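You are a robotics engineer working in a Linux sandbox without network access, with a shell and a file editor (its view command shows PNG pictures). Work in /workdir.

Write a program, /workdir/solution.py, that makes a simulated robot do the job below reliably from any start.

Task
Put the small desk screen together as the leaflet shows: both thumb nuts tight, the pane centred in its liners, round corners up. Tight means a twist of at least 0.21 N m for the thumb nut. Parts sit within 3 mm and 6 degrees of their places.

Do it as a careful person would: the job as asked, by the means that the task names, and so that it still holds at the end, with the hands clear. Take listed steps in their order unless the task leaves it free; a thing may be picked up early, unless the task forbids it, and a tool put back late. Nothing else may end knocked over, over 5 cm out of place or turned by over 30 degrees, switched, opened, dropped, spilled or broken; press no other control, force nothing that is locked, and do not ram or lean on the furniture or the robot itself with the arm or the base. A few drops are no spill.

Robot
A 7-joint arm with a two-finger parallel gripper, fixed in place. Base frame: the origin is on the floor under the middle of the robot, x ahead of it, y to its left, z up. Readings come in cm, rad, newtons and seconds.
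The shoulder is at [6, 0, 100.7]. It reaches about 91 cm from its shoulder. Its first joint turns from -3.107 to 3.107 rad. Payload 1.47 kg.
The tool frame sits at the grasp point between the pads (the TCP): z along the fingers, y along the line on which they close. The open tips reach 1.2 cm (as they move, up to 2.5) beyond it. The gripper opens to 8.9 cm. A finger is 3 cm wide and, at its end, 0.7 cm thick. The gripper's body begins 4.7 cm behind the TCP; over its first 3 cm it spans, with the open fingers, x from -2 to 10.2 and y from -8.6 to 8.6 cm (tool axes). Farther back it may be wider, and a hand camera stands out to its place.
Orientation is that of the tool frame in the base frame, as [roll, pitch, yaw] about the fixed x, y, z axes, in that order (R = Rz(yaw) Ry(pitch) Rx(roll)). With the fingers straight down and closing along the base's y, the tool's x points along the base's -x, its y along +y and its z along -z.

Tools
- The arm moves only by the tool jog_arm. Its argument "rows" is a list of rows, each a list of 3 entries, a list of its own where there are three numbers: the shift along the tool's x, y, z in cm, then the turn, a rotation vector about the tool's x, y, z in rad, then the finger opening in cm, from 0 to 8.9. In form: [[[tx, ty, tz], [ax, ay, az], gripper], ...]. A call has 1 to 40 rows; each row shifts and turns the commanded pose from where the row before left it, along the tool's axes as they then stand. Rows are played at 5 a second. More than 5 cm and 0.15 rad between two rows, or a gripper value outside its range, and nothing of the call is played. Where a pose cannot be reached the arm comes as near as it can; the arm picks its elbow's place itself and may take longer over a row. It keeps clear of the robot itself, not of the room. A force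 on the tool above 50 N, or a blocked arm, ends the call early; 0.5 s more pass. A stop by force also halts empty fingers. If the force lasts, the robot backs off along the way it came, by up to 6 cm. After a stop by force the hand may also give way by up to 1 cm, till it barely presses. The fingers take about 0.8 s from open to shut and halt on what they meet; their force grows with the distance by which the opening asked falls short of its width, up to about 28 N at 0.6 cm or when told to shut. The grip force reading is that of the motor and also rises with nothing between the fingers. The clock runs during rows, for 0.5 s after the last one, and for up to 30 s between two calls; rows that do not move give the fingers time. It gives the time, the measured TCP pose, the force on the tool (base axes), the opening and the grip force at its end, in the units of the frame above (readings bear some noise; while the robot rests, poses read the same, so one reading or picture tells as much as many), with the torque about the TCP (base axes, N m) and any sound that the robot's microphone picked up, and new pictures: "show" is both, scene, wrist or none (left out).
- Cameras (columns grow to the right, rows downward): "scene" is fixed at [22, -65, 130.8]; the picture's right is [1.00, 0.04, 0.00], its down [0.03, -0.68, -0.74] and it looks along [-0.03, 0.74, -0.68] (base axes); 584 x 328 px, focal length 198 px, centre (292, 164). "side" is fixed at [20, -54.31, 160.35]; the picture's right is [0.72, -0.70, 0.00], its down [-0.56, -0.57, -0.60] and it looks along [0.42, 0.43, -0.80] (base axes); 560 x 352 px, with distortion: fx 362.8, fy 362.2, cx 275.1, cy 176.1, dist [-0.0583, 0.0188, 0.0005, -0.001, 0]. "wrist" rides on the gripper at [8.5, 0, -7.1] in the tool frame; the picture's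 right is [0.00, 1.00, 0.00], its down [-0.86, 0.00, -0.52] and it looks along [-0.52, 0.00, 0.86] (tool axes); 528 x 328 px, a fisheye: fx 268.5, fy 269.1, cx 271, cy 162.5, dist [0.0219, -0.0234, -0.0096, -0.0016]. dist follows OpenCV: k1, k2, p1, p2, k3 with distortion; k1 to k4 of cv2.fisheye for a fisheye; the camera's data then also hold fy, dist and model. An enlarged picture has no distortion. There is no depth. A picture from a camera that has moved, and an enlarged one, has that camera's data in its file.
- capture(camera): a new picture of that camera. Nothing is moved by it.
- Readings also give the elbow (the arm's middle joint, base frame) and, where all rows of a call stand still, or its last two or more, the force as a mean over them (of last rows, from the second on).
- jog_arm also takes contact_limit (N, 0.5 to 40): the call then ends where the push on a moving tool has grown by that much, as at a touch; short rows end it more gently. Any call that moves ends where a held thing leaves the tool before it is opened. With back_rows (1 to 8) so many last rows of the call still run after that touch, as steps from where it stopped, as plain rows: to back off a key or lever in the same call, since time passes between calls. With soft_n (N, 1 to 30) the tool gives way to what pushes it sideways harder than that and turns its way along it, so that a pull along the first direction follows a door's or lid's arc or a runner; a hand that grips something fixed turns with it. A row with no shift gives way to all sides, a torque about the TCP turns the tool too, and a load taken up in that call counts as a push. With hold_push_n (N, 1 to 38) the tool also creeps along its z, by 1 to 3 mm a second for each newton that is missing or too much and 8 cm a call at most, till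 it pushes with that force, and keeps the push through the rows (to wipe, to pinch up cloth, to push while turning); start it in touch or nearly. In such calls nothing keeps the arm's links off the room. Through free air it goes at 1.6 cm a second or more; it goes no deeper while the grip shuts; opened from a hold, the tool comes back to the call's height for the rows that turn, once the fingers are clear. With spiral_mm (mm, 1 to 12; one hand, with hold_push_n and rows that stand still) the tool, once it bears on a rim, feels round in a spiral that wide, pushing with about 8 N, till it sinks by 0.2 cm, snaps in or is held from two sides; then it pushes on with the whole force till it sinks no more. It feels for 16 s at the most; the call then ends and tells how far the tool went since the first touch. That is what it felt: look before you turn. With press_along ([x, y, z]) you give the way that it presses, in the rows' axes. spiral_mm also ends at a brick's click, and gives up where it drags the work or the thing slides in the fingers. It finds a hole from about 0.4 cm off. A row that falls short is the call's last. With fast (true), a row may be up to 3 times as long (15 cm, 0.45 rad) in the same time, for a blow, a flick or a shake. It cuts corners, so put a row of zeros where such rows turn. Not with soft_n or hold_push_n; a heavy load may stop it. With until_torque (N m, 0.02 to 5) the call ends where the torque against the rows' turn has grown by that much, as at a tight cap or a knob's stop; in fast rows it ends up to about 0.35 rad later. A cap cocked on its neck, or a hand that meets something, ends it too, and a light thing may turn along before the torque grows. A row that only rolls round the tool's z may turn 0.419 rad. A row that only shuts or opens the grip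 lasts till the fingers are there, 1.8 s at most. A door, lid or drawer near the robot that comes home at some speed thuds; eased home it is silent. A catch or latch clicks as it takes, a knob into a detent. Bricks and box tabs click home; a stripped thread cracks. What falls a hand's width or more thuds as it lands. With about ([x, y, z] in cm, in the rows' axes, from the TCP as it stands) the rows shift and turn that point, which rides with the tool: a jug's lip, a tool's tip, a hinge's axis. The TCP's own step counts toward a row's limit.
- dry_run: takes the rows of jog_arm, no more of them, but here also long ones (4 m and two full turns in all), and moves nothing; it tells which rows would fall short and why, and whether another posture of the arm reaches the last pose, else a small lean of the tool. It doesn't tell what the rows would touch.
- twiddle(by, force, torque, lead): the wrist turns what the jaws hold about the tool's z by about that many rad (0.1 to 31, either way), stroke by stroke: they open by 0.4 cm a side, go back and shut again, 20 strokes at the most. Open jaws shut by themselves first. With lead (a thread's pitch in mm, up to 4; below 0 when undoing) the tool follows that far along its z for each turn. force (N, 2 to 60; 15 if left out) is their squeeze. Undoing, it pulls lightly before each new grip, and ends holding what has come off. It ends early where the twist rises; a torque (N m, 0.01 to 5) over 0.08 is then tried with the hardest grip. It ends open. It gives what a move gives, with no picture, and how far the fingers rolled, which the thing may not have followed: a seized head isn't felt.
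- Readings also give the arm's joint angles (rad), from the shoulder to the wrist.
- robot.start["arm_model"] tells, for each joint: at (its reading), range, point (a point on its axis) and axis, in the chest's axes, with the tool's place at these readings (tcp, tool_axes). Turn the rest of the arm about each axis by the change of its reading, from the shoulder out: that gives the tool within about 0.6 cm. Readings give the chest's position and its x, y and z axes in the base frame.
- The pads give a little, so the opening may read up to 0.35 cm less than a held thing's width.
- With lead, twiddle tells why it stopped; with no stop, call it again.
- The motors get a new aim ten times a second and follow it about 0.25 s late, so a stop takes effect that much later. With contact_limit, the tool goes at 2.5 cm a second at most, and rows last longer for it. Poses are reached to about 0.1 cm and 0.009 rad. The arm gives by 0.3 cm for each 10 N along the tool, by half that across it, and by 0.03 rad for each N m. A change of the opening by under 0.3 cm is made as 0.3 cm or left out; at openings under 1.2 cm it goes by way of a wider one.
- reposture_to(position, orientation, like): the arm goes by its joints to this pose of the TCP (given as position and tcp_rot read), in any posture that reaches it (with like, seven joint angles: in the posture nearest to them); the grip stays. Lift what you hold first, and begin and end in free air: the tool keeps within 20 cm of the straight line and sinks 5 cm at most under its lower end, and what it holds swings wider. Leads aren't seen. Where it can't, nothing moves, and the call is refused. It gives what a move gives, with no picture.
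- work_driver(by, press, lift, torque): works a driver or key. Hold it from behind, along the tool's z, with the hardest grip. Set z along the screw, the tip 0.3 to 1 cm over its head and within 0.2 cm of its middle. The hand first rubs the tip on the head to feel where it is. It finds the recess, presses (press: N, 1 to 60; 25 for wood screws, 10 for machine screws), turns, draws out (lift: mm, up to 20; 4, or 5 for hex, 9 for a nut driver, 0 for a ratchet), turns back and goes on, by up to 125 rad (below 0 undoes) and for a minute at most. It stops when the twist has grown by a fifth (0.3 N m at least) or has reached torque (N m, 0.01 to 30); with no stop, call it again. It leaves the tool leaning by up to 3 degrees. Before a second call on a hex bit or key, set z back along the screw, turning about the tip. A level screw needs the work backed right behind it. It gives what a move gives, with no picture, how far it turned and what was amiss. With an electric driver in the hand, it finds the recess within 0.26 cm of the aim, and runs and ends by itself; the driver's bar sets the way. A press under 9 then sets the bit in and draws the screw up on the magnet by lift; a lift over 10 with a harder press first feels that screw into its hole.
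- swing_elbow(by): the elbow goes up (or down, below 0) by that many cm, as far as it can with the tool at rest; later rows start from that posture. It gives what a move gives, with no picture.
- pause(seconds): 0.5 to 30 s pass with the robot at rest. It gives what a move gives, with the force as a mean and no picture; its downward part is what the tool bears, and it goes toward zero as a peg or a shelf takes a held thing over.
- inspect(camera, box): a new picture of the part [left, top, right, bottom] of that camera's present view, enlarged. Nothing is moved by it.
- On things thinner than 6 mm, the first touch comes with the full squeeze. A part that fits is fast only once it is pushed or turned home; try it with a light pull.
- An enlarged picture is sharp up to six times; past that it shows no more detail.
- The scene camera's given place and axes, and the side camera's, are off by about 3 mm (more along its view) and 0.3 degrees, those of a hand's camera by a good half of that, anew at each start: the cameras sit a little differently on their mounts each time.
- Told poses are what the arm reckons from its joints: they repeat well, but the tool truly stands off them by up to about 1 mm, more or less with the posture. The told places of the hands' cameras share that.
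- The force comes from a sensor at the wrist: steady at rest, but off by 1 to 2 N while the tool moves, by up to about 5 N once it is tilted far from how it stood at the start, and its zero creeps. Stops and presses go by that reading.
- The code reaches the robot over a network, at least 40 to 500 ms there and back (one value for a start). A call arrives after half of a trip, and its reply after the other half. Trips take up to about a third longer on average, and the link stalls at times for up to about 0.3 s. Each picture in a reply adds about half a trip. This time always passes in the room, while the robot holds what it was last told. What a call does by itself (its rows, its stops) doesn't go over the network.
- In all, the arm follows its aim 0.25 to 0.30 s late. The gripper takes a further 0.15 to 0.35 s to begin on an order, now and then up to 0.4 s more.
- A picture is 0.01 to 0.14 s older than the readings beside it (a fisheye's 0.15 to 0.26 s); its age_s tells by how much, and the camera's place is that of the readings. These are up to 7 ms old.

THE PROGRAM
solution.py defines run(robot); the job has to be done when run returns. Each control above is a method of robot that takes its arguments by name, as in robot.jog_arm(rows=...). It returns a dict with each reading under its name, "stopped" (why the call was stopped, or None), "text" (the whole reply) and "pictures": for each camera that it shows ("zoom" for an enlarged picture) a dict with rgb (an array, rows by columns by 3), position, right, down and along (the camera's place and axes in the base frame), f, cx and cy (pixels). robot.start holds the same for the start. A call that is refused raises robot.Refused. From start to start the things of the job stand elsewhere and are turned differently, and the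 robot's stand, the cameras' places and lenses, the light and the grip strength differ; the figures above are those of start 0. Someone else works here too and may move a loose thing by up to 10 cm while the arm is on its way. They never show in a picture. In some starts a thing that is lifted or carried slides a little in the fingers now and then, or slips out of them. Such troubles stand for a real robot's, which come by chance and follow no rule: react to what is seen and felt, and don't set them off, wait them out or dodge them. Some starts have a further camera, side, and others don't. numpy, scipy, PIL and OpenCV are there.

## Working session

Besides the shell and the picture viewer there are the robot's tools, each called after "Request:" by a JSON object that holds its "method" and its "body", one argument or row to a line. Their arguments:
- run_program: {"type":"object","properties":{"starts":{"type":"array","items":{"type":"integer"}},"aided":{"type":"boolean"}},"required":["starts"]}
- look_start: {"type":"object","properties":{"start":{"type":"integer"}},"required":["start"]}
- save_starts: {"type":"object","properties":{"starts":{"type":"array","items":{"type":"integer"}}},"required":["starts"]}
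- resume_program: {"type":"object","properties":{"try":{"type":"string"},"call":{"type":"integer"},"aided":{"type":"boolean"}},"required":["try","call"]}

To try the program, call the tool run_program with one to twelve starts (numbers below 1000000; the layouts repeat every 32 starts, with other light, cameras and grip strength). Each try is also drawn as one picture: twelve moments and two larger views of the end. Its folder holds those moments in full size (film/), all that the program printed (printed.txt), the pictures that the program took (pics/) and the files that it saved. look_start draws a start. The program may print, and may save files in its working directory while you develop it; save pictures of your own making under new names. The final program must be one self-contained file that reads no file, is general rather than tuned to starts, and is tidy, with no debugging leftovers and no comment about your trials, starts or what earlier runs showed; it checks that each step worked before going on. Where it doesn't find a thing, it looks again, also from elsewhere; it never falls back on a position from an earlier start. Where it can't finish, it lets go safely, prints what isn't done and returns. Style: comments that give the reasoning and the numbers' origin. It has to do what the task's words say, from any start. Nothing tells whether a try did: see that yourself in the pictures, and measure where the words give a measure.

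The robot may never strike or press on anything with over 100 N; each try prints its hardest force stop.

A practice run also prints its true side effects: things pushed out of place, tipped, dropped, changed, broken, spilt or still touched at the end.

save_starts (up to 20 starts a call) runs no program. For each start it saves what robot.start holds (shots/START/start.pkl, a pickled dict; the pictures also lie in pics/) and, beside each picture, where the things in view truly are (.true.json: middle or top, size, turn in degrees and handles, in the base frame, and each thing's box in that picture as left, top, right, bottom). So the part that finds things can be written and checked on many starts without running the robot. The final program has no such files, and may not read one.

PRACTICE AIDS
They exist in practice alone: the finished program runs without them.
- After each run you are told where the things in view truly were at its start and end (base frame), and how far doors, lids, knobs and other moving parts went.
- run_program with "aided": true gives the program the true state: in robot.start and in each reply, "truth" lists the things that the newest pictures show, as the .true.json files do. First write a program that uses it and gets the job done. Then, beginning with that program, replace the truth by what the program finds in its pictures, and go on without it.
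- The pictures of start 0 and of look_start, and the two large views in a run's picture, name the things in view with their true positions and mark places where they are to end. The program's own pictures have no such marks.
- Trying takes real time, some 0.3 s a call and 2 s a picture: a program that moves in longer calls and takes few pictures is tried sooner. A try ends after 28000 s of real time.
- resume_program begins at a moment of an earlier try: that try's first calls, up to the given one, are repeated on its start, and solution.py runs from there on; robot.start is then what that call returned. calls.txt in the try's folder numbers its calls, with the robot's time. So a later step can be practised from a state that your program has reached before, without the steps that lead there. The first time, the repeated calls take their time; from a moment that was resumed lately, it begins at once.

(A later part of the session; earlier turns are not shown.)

```bash
cd /workdir && cp final_044.py solution.py && cat >> solution.py <<'EOF'


import time
_run = run


class Capped:
    def __init__(self, robot):
        self.robot, self.start, self.Refused, self.began = robot, robot.start, robot.Refused, time.time()

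    def __getattr__(self, name):
        def call(**arguments):
            reply = getattr(self.robot, name)(**arguments)
            if reply.get("t", 0) > 1260 or time.time() - self.began > 46 * 60:
                raise TimeoutError
            return reply
        return call


def run(robot):
    try:
        _run(Capped(robot))
    except TimeoutError:
        print("Practice time cap reached.")
EOF
python3 -m py_compile solution.py
```

```text
(no output)
```

Request:
{"method": "run_program", "body": {
  "starts": [225,226,227,228,229,231,232,233,234,235]
}}

```text
start 225: the program ran to its end; ended at 985 s after 291 calls; force stops 0; side effects: none; picture: runs/045_start225/film.png
truly, at the start (base frame, cm): screen foot plate middle [69.5, -16.5, 76.5], turned 77.0 degrees; screen clamp middle [67.8, 26.0, 78.6], turned -83.0 degrees; clamp liner middle [57.8, 28.1, 77.6], turned -77.0 degrees; screen clamp middle [67.9, 17.0, 78.6], turned -94.0 degrees; clamp liner middle [57.8, 23.1, 77.6], turned -109.0 degrees; frosted pane middle [62.5, -47.2, 84.7], turned 0.0 degrees; thumb nut middle [57.9, 17.6, 76.2], turned -89.0 degrees; thumb nut middle [58.0, 12.4, 76.2], turned -89.0 degrees
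truly, at the end (base frame, cm): screen foot plate middle [69.4, -16.5, 76.5], turned 77.0 degrees; screen clamp middle [71.8, -6.8, 79.0], turned 77.0 degrees; clamp liner middle [64.9, -25.7, 80.8], turned 77.0 degrees; screen clamp middle [67.4, -26.3, 79.0], turned 76.0 degrees; clamp liner middle [69.4, -6.3, 80.8], turned 77.0 degrees; frosted pane middle [67.2, -16.1, 87.5], turned 77.0 degrees; thumb nut middle [75.0, -7.6, 77.4], turned 7.0 degrees; thumb nut middle [70.5, -27.0, 77.4], turned 54.0 degrees
truly, parts that move: spray trigger turns from 0 (shut) to 19 (open) degrees: -0 at the start, -0 to -0 on the way, -0 at the end; spray nozzle turns from 0 (shut) to 90 (open) degrees: 0 at the start, 0 to 0 on the way, 0 at the end
The screen is put together.

start 226: the program ran to its end; ended at 1016 s after 304 calls; force stops 0; side effects: none; picture: runs/045_start226/film.png
truly, at the start (base frame, cm): screen foot plate middle [58.7, -11.1, 76.5], turned -81.0 degrees; screen clamp middle [66.1, 31.5, 78.6], turned -83.0 degrees; clamp liner middle [56.0, 33.6, 77.6], turned -77.0 degrees; screen clamp middle [66.2, 22.5, 78.6], turned -94.0 degrees; clamp liner middle [56.1, 28.6, 77.6], turned -109.0 degrees; frosted pane middle [61.2, -40.3, 84.7], turned -1.0 degrees; thumb nut middle [56.2, 23.1, 76.2], turned -89.0 degrees; thumb nut middle [56.3, 17.9, 76.2], turned -89.0 degrees
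truly, at the end (base frame, cm): screen foot plate middle [58.6, -11.2, 76.5], turned -81.0 degrees; screen clamp middle [56.9, -1.3, 79.0], turned -80.0 degrees; clamp liner middle [62.7, -20.7, 80.8], turned 100.0 degrees; screen clamp middle [60.2, -21.1, 79.0], turned -80.0 degrees; clamp liner middle [59.4, -0.8, 80.8], turned 99.0 degrees; frosted pane middle [61.1, -10.8, 87.5], turned -81.0 degrees; thumb nut middle [56.9, -21.6, 77.4], turned 24.0 degrees; thumb nut middle [53.6, -1.9, 77.4], turned 54.0 degrees; pane stand middle [61.2, -40.3, 77.2], turned -91.0 degrees
truly, parts that move: spray trigger turns from 0 (shut) to 19 (open) degrees: -0 at the start, -0 to -0 on the way, -0 at the end; spray nozzle turns from 0 (shut) to 90 (open) degrees: 0 at the start, 0 to 0 on the way, 0 at the end
Trouble: the part slipped out of the fingers.
The screen is put together.

start 227: the program ran to its end; ended at 985 s after 289 calls; force stops 0; side effects: none; picture: runs/045_start227/film.png
truly, at the start (base frame, cm): screen foot plate middle [66.2, -14.0, 76.5], turned 115.0 degrees; screen clamp middle [68.2, 25.7, 78.6], turned -81.0 degrees; clamp liner middle [58.1, 27.4, 77.6], turned -75.0 degrees; screen clamp middle [68.7, 16.6, 78.6], turned -92.0 degrees; clamp liner middle [58.4, 22.4, 77.6], turned -107.0 degrees; frosted pane middle [68.7, -48.4, 84.7], turned -22.0 degrees; thumb nut middle [58.7, 16.9, 76.2], turned -87.0 degrees; thumb nut middle [59.0, 11.7, 76.2], turned -87.0 degrees; parts tray middle [65.0, 19.7, 75.5], turned -87.0 degrees
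truly, at the end (base frame, cm): screen foot plate middle [66.1, -14.1, 76.5], turned 115.0 degrees; screen clamp middle [62.1, -5.0, 79.0], turned 115.0 degrees; clamp liner middle [68.2, -24.2, 80.8], turned 115.0 degrees; screen clamp middle [70.4, -23.1, 79.0], turned 115.0 degrees; clamp liner middle [59.8, -6.0, 80.8], turned 115.0 degrees; frosted pane middle [64.0, -15.1, 87.5], turned -65.0 degrees; thumb nut middle [65.0, -3.6, 77.4], turned 41.0 degrees; thumb nut middle [73.4, -21.7, 77.4], turned 104.0 degrees; pane stand middle [68.7, -48.4, 77.2], turned -112.0 degrees
truly, parts that move: spray trigger turns from 0 (shut) to 19 (open) degrees: -0 at the start, -0 to -0 on the way, -0 at the end; spray nozzle turns from 0 (shut) to 90 (open) degrees: 0 at the start, 0 to 0 on the way, 0 at the end
The screen is put together.

start 228: the program ran to its end; ended at 995 s after 297 calls; force stops 0; side effects: none; picture: runs/045_start228/film.png
truly, at the start (base frame, cm): screen foot plate middle [63.1, -9.7, 76.5], turned -117.0 degrees; screen clamp middle [70.1, 31.7, 78.6], turned -81.0 degrees; clamp liner middle [60.0, 33.4, 77.6], turned -75.0 degrees; screen clamp middle [70.6, 22.7, 78.6], turned -92.0 degrees; clamp liner middle [60.3, 28.4, 77.6], turned -107.0 degrees; frosted pane middle [69.1, -43.9, 84.7], turned 8.0 degrees; thumb nut middle [60.5, 22.9, 76.2], turned -87.0 degrees; thumb nut middle [60.8, 17.7, 76.2], turned -87.0 degrees
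truly, at the end (base frame, cm): screen foot plate middle [63.0, -9.7, 76.5], turned -117.0 degrees; screen clamp middle [67.5, -0.7, 79.0], turned -117.0 degrees; clamp liner middle [60.6, -19.7, 80.8], turned 63.0 degrees; screen clamp middle [58.4, -18.5, 79.0], turned -117.0 degrees; clamp liner middle [69.7, -1.8, 80.8], turned 63.0 degrees; frosted pane middle [65.2, -10.7, 87.5], turned 63.0 degrees; thumb nut middle [64.5, 0.8, 77.4], turned -11.0 degrees; thumb nut middle [55.5, -17.1, 77.4], turned 40.0 degrees; leaflet middle [90.2, -7.9, 88.3], turned -90.0 degrees; parts tray middle [66.9, 25.8, 75.5], turned -87.0 degrees
truly, parts that move: spray trigger turns from 0 (shut) to 19 (open) degrees: -0 at the start, -0 to -0 on the way, -0 at the end; spray nozzle turns from 0 (shut) to 90 (open) degrees: 0 at the start, 0 to 0 on the way, 0 at the end
The screen is put together.

start 229: the program ran to its end; ended at 999 s after 297 calls; force stops 0; side effects: none; picture: runs/045_start229/film.png
truly, at the start (base frame, cm): screen foot plate middle [64.7, -10.4, 76.5], turned -89.0 degrees; screen clamp middle [61.2, 31.8, 78.6], turned -72.0 degrees; clamp liner middle [50.9, 31.8, 77.6], turned -66.0 degrees; screen clamp middle [63.1, 23.0, 78.6], turned -83.0 degrees; clamp liner middle [52.0, 26.9, 77.6], turned -98.0 degrees; frosted pane middle [60.5, -39.7, 84.7], turned 16.0 degrees; thumb nut middle [53.2, 21.6, 76.2], turned -78.0 degrees; thumb nut middle [54.3, 16.5, 76.2], turned -78.0 degrees; parts tray middle [59.0, 25.4, 75.5], turned -78.0 degrees
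truly, at the end (base frame, cm): screen foot plate middle [64.7, -10.4, 76.5], turned -89.0 degrees; screen clamp middle [64.3, -0.4, 79.0], turned -89.0 degrees; clamp liner middle [67.3, -20.4, 80.8], turned 91.0 degrees; screen clamp middle [64.8, -20.4, 79.0], turned -89.0 degrees; clamp liner middle [66.8, -0.3, 80.8], turned 91.0 degrees; frosted pane middle [67.1, -10.2, 87.5], turned 91.0 degrees; thumb nut middle [61.1, -0.5, 77.4], turned 27.0 degrees; thumb nut middle [61.5, -20.5, 77.4], turned 59.0 degrees; leaflet middle [86.0, -7.6, 88.3], turned -90.0 degrees; pane stand middle [60.5, -39.7, 77.2], turned -74.0 degrees
truly, parts that move: spray trigger turns from 0 (shut) to 19 (open) degrees: -0 at the start, -0 to -0 on the way, -0 at the end; spray nozzle turns from 0 (shut) to 90 (open) degrees: 0 at the start, 0 to 0 on the way, 0 at the end
Trouble: the clamp is not where it was seen.
The screen is put together.

start 231: the program ran to its end; ended at 1020 s after 299 calls; force stops 0; side effects: none; picture: runs/045_start231/film.png
truly, at the start (base frame, cm): screen foot plate middle [59.2, -8.9, 76.5], turned 90.0 degrees; screen clamp middle [63.7, 31.6, 78.6], turned -85.0 degrees; clamp liner middle [53.7, 34.0, 77.6], turned -79.0 degrees; screen clamp middle [63.5, 22.6, 78.6], turned -96.0 degrees; clamp liner middle [53.6, 29.1, 77.6], turned -111.0 degrees; frosted pane middle [57.6, -36.6, 84.7], turned 5.0 degrees; thumb nut middle [53.5, 23.6, 76.2], turned -91.0 degrees; thumb nut middle [53.4, 18.4, 76.2], turned -91.0 degrees; parts tray middle [60.0, 25.9, 75.5], turned -91.0 degrees
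truly, at the end (base frame, cm): screen foot plate middle [59.2, -8.9, 76.5], turned 89.0 degrees; screen clamp middle [59.4, 1.1, 79.0], turned 89.0 degrees; clamp liner middle [56.7, -18.9, 80.8], turned 89.0 degrees; screen clamp middle [59.2, -19.0, 79.0], turned 89.0 degrees; clamp liner middle [56.9, 1.1, 80.8], turned 89.0 degrees; frosted pane middle [56.8, -9.0, 87.5], turned 89.0 degrees; thumb nut middle [62.7, 1.0, 77.4], turned 12.0 degrees; thumb nut middle [62.5, -19.0, 77.4], turned 70.0 degrees; pane stand middle [57.6, -36.6, 77.2], turned -85.0 degrees
truly, parts that move: spray trigger turns from 0 (shut) to 19 (open) degrees: -0 at the start, -0 to -0 on the way, -0 at the end; spray nozzle turns from 0 (shut) to 90 (open) degrees: 0 at the start, 0 to 0 on the way, 0 at the end
The screen is put together.

start 232: the program ran to its end; ended at 965 s after 280 calls; force stops 0; side effects: none; picture: runs/045_start232/film.png
truly, at the start (base frame, cm): screen foot plate middle [58.2, -23.0, 76.5], turned -135.0 degrees; screen clamp middle [59.9, 19.0, 78.6], turned -62.0 degrees; clamp liner middle [49.8, 17.3, 77.6], turned -56.0 degrees; screen clamp middle [63.3, 10.6, 78.6], turned -73.0 degrees; clamp liner middle [51.6, 12.7, 77.6], turned -88.0 degrees; frosted pane middle [61.2, -50.4, 84.7], turned -6.0 degrees; thumb nut middle [53.7, 7.6, 76.2], turned -68.0 degrees; thumb nut middle [55.7, 2.8, 76.2], turned -68.0 degrees; pane stand middle [61.2, -50.4, 77.2], turned -96.0 degrees
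truly, at the end (base frame, cm): screen foot plate middle [58.1, -23.0, 76.5], turned -135.0 degrees; screen clamp middle [51.1, -30.0, 79.0], turned -134.0 degrees; clamp liner middle [52.8, -31.8, 80.8], turned 45.0 degrees; screen clamp middle [65.2, -15.8, 79.0], turned -134.0 degrees; clamp liner middle [67.0, -17.6, 80.8], turned 45.0 degrees; frosted pane middle [59.9, -24.9, 87.5], turned 45.0 degrees; thumb nut middle [62.8, -13.5, 77.4], turned 79.0 degrees; thumb nut middle [48.7, -27.7, 77.4], turned 43.0 degrees; parts tray middle [58.8, 12.3, 75.5], turned -68.0 degrees; leaflet middle [87.8, -13.1, 88.3], turned -87.0 degrees
truly, parts that move: spray trigger turns from 0 (shut) to 19 (open) degrees: -0 at the start, -0 to -0 on the way, -0 at the end; spray nozzle turns from 0 (shut) to 90 (open) degrees: 0 at the start, 0 to 0 on the way, 0 at the end
The screen is put together.

start 233: the program ran to its end; ended at 1014 s after 285 calls; force stops 0; side effects: none; picture: runs/045_start233/film.png
truly, at the start (base frame, cm): screen foot plate middle [69.4, -16.2, 76.5], turned -105.0 degrees; screen clamp middle [69.1, 25.2, 78.6], turned -84.0 degrees; clamp liner middle [59.0, 27.5, 77.6], turned -78.0 degrees; screen clamp middle [69.1, 16.2, 78.6], turned -95.0 degrees; clamp liner middle [59.1, 22.5, 77.6], turned -110.0 degrees; frosted pane middle [61.6, -47.1, 84.7], turned -16.0 degrees; thumb nut middle [59.1, 17.0, 76.2], turned -90.0 degrees; thumb nut middle [59.1, 11.8, 76.2], turned -90.0 degrees; parts tray middle [65.6, 19.5, 75.5], turned -90.0 degrees
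truly, at the end (base frame, cm): screen foot plate middle [69.4, -16.2, 76.5], turned -105.0 degrees; screen clamp middle [72.0, -6.5, 79.0], turned -105.0 degrees; clamp liner middle [69.1, -26.4, 80.8], turned 75.0 degrees; screen clamp middle [66.6, -25.8, 79.0], turned -105.0 degrees; clamp liner middle [74.3, -7.2, 80.8], turned 75.0 degrees; frosted pane middle [71.7, -16.7, 87.5], turned 75.0 degrees; thumb nut middle [68.7, -5.6, 77.4], turned -1.0 degrees; thumb nut middle [63.5, -24.9, 77.4], turned 66.0 degrees; leaflet middle [92.2, -14.6, 88.3], turned -91.0 degrees; parts tray middle [65.6, 19.5, 75.5], turned -90.0 degrees; pane stand middle [61.6, -47.1, 77.2], turned -106.0 degrees
truly, parts that move: spray trigger turns from 0 (shut) to 19 (open) degrees: -0 at the start, -0 to -0 on the way, -0 at the end; spray nozzle turns from 0 (shut) to 90 (open) degrees: 0 at the start, 0 to 0 on the way, 0 at the end
The screen is put together.

start 234: the program ran to its end; ended at 992 s after 293 calls; force stops 0; side effects: none; picture: runs/045_start234/film.png
truly, at the start (base frame, cm): screen foot plate middle [59.7, -8.7, 76.5], turned -128.0 degrees; screen clamp middle [64.6, 31.1, 78.6], turned -82.0 degrees; clamp liner middle [54.5, 33.0, 77.6], turned -76.0 degrees; screen clamp middle [64.9, 22.0, 78.6], turned -93.0 degrees; clamp liner middle [54.7, 28.0, 77.6], turned -108.0 degrees; frosted pane middle [58.7, -42.2, 84.7], turned -8.0 degrees; thumb nut middle [54.8, 22.5, 76.2], turned -88.0 degrees; thumb nut middle [55.0, 17.3, 76.2], turned -88.0 degrees; pane stand middle [58.7, -42.2, 77.2], turned -98.0 degrees
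truly, at the end (base frame, cm): screen foot plate middle [59.7, -8.7, 76.5], turned -128.0 degrees; screen clamp middle [65.8, -0.8, 79.0], turned -128.0 degrees; clamp liner middle [55.5, -18.0, 80.8], turned 52.0 degrees; screen clamp middle [53.5, -16.5, 79.0], turned -128.0 degrees; clamp liner middle [67.8, -2.3, 80.8], turned 52.0 degrees; frosted pane middle [61.6, -10.3, 87.5], turned 52.0 degrees; thumb nut middle [63.2, 1.3, 77.4], turned -22.0 degrees; thumb nut middle [50.8, -14.4, 77.4], turned 47.0 degrees; parts tray middle [61.3, 25.2, 75.5], turned -88.0 degrees; leaflet middle [86.9, -4.2, 88.3], turned -93.0 degrees
truly, parts that move: spray trigger turns from 0 (shut) to 19 (open) degrees: -0 at the start, -0 to -0 on the way, -0 at the end; spray nozzle turns from 0 (shut) to 90 (open) degrees: 0 at the start, 0 to 0 on the way, 0 at the end
The screen is put together.

start 235: the program ran to its end; ended at 1076 s after 288 calls; force stops 0; side effects: none; picture: runs/045_start235/film.png
truly, at the start (base frame, cm): screen foot plate middle [62.2, -12.5, 76.5], turned -74.0 degrees; screen clamp middle [64.5, 25.7, 78.6], turned -84.0 degrees; clamp liner middle [54.5, 28.0, 77.6], turned -78.0 degrees; screen clamp middle [64.5, 16.7, 78.6], turned -95.0 degrees; clamp liner middle [54.5, 23.0, 77.6], turned -110.0 degrees; frosted pane middle [56.4, -41.9, 84.7], turned 17.0 degrees; thumb nut middle [54.5, 17.5, 76.2], turned -90.0 degrees; thumb nut middle [54.5, 12.3, 76.2], turned -90.0 degrees; parts tray middle [61.0, 20.0, 75.5], turned -90.0 degrees
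truly, at the end (base frame, cm): screen foot plate middle [62.1, -12.5, 76.5], turned -74.0 degrees; screen clamp middle [59.4, -2.9, 79.0], turned -74.0 degrees; clamp liner middle [67.2, -21.5, 80.8], turned 106.0 degrees; screen clamp middle [64.9, -22.2, 79.0], turned -74.0 degrees; clamp liner middle [61.7, -2.2, 80.8], turned 106.0 degrees; frosted pane middle [64.4, -11.9, 87.5], turned 106.0 degrees; thumb nut middle [56.1, -3.8, 77.4], turned 29.0 degrees; thumb nut middle [61.6, -23.0, 77.4], turned 93.0 degrees; pane stand middle [56.4, -41.9, 77.2], turned -73.0 degrees; leaflet middle [86.3, -4.8, 88.3], turned -86.0 degrees
truly, parts that move: spray trigger turns from 0 (shut) to 19 (open) degrees: -0 at the start, -0 to -0 on the way, -0 at the end; spray nozzle turns from 0 (shut) to 90 (open) degrees: 0 at the start, 0 to 0 on the way, 0 at the end
The screen is put together.
```

```bash
cd /workdir && cp final_044.py solution.py && python3 -m py_compile solution.py; for d in runs/045_*; do echo "== $d"; cut -c1-170 $d/printed.txt | head -12; done; grep -c 'DEV\|Capped' solution.py
```

```text
== runs/045_start225
The screen is put together.
== runs/045_start226
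Trouble: the part slipped out of the fingers.
The screen is put together.
== runs/045_start227
The screen is put together.
== runs/045_start228
The screen is put together.
== runs/045_start229
Trouble: the clamp is not where it was seen.
The screen is put together.
== runs/045_start231
The screen is put together.
== runs/045_start232
The screen is put together.
== runs/045_start233
The screen is put together.
== runs/045_start234
The screen is put together.
== runs/045_start235
The screen is put together.
0
```

View /workdir/runs/045_start226/film.png

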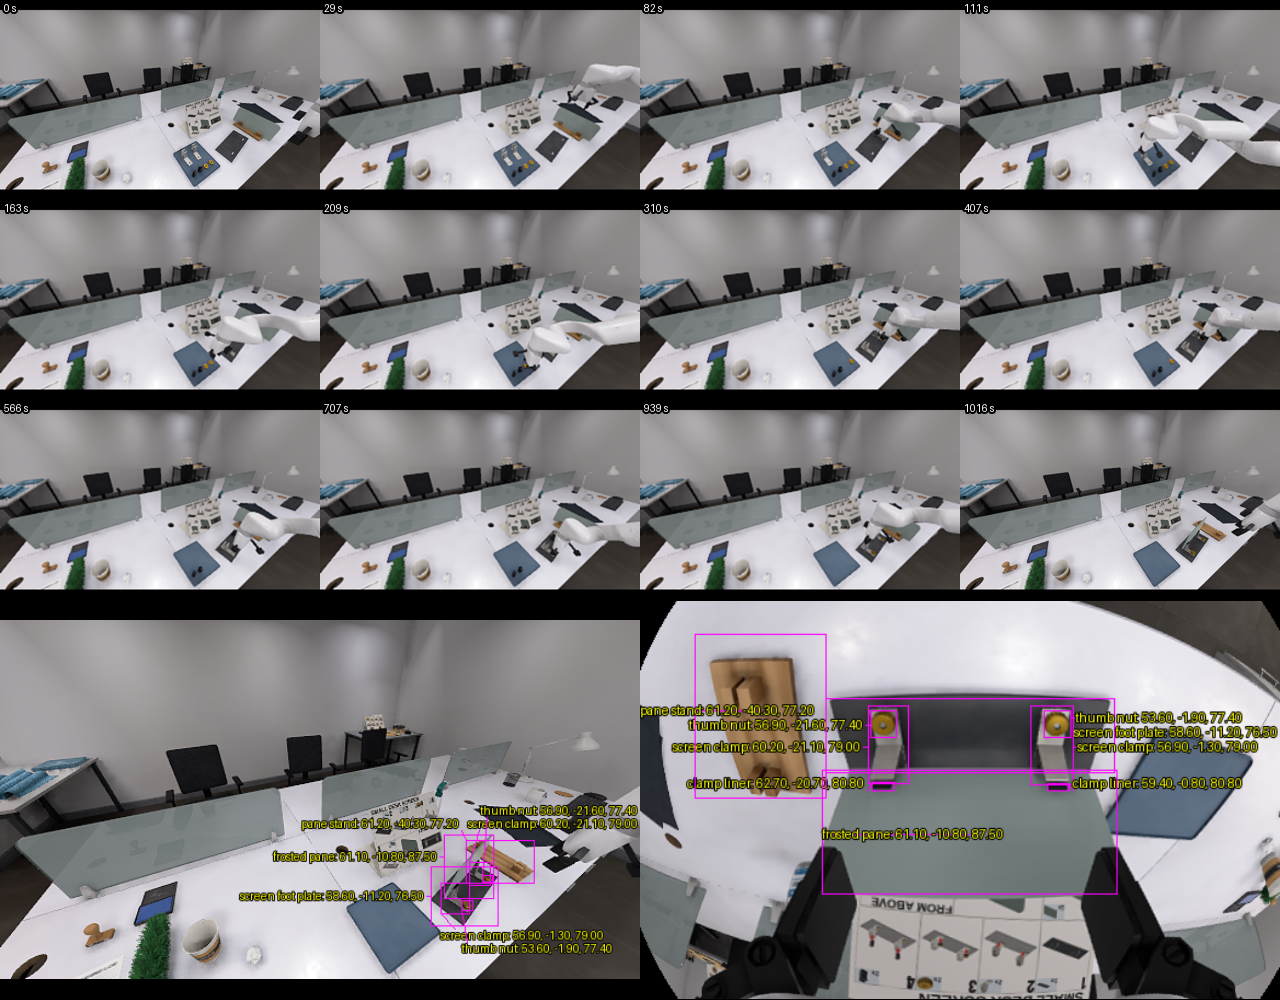

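```bash
cd /workdir && cmp solution.py final_044.py && head -n $(wc -l < solution.py) runs/045_start226/solution.py | cmp - solution.py && echo "same as the tested file, less the time cap"; grep -n 'open(\|pickle\|truth\|log(\|show(\|import ' solution.py; awk 'length>120' solution.py | wc -l; for d in runs/045_*; do echo -n "$(grep -c twiddle $d/calls.txt) "; done; echo; for d in runs/040_*; do echo -n "$(grep -c twiddle $d/calls.txt) "; done; echo; tail -18 solution.py
```

```text
same as the tested file, less the time cap
10:import collections
11:import contextlib
12:import functools
13:import itertools
15:import cv2
16:import numpy as np
17:from scipy.spatial import ConvexHull
18:from scipy.spatial.transform import Rotation
0
46 46 46 47 46 46 46 46 46 46 
46 46 46 46 46 46 46 46 46 46 46 46 


def run(robot):
    job = Job(robot)
    steps = job.steps()
    try:
        job.scene.survey()
        steps = job.steps()
        while steps:
            _, put, check, seat, mounted = steps[0]
            job.carry_out(put, check, seat)
            job.scene.mounted += mounted
            steps.pop(0)
        print("The screen is put together.")
    except (Trouble, robot.Refused) as error:
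        print("Stopped: %s. Not done: %s." % (error, ", ".join(step[0] for step in steps)))
        with contextlib.suppress(Trouble, robot.Refused):
            job.stop_safely()
```

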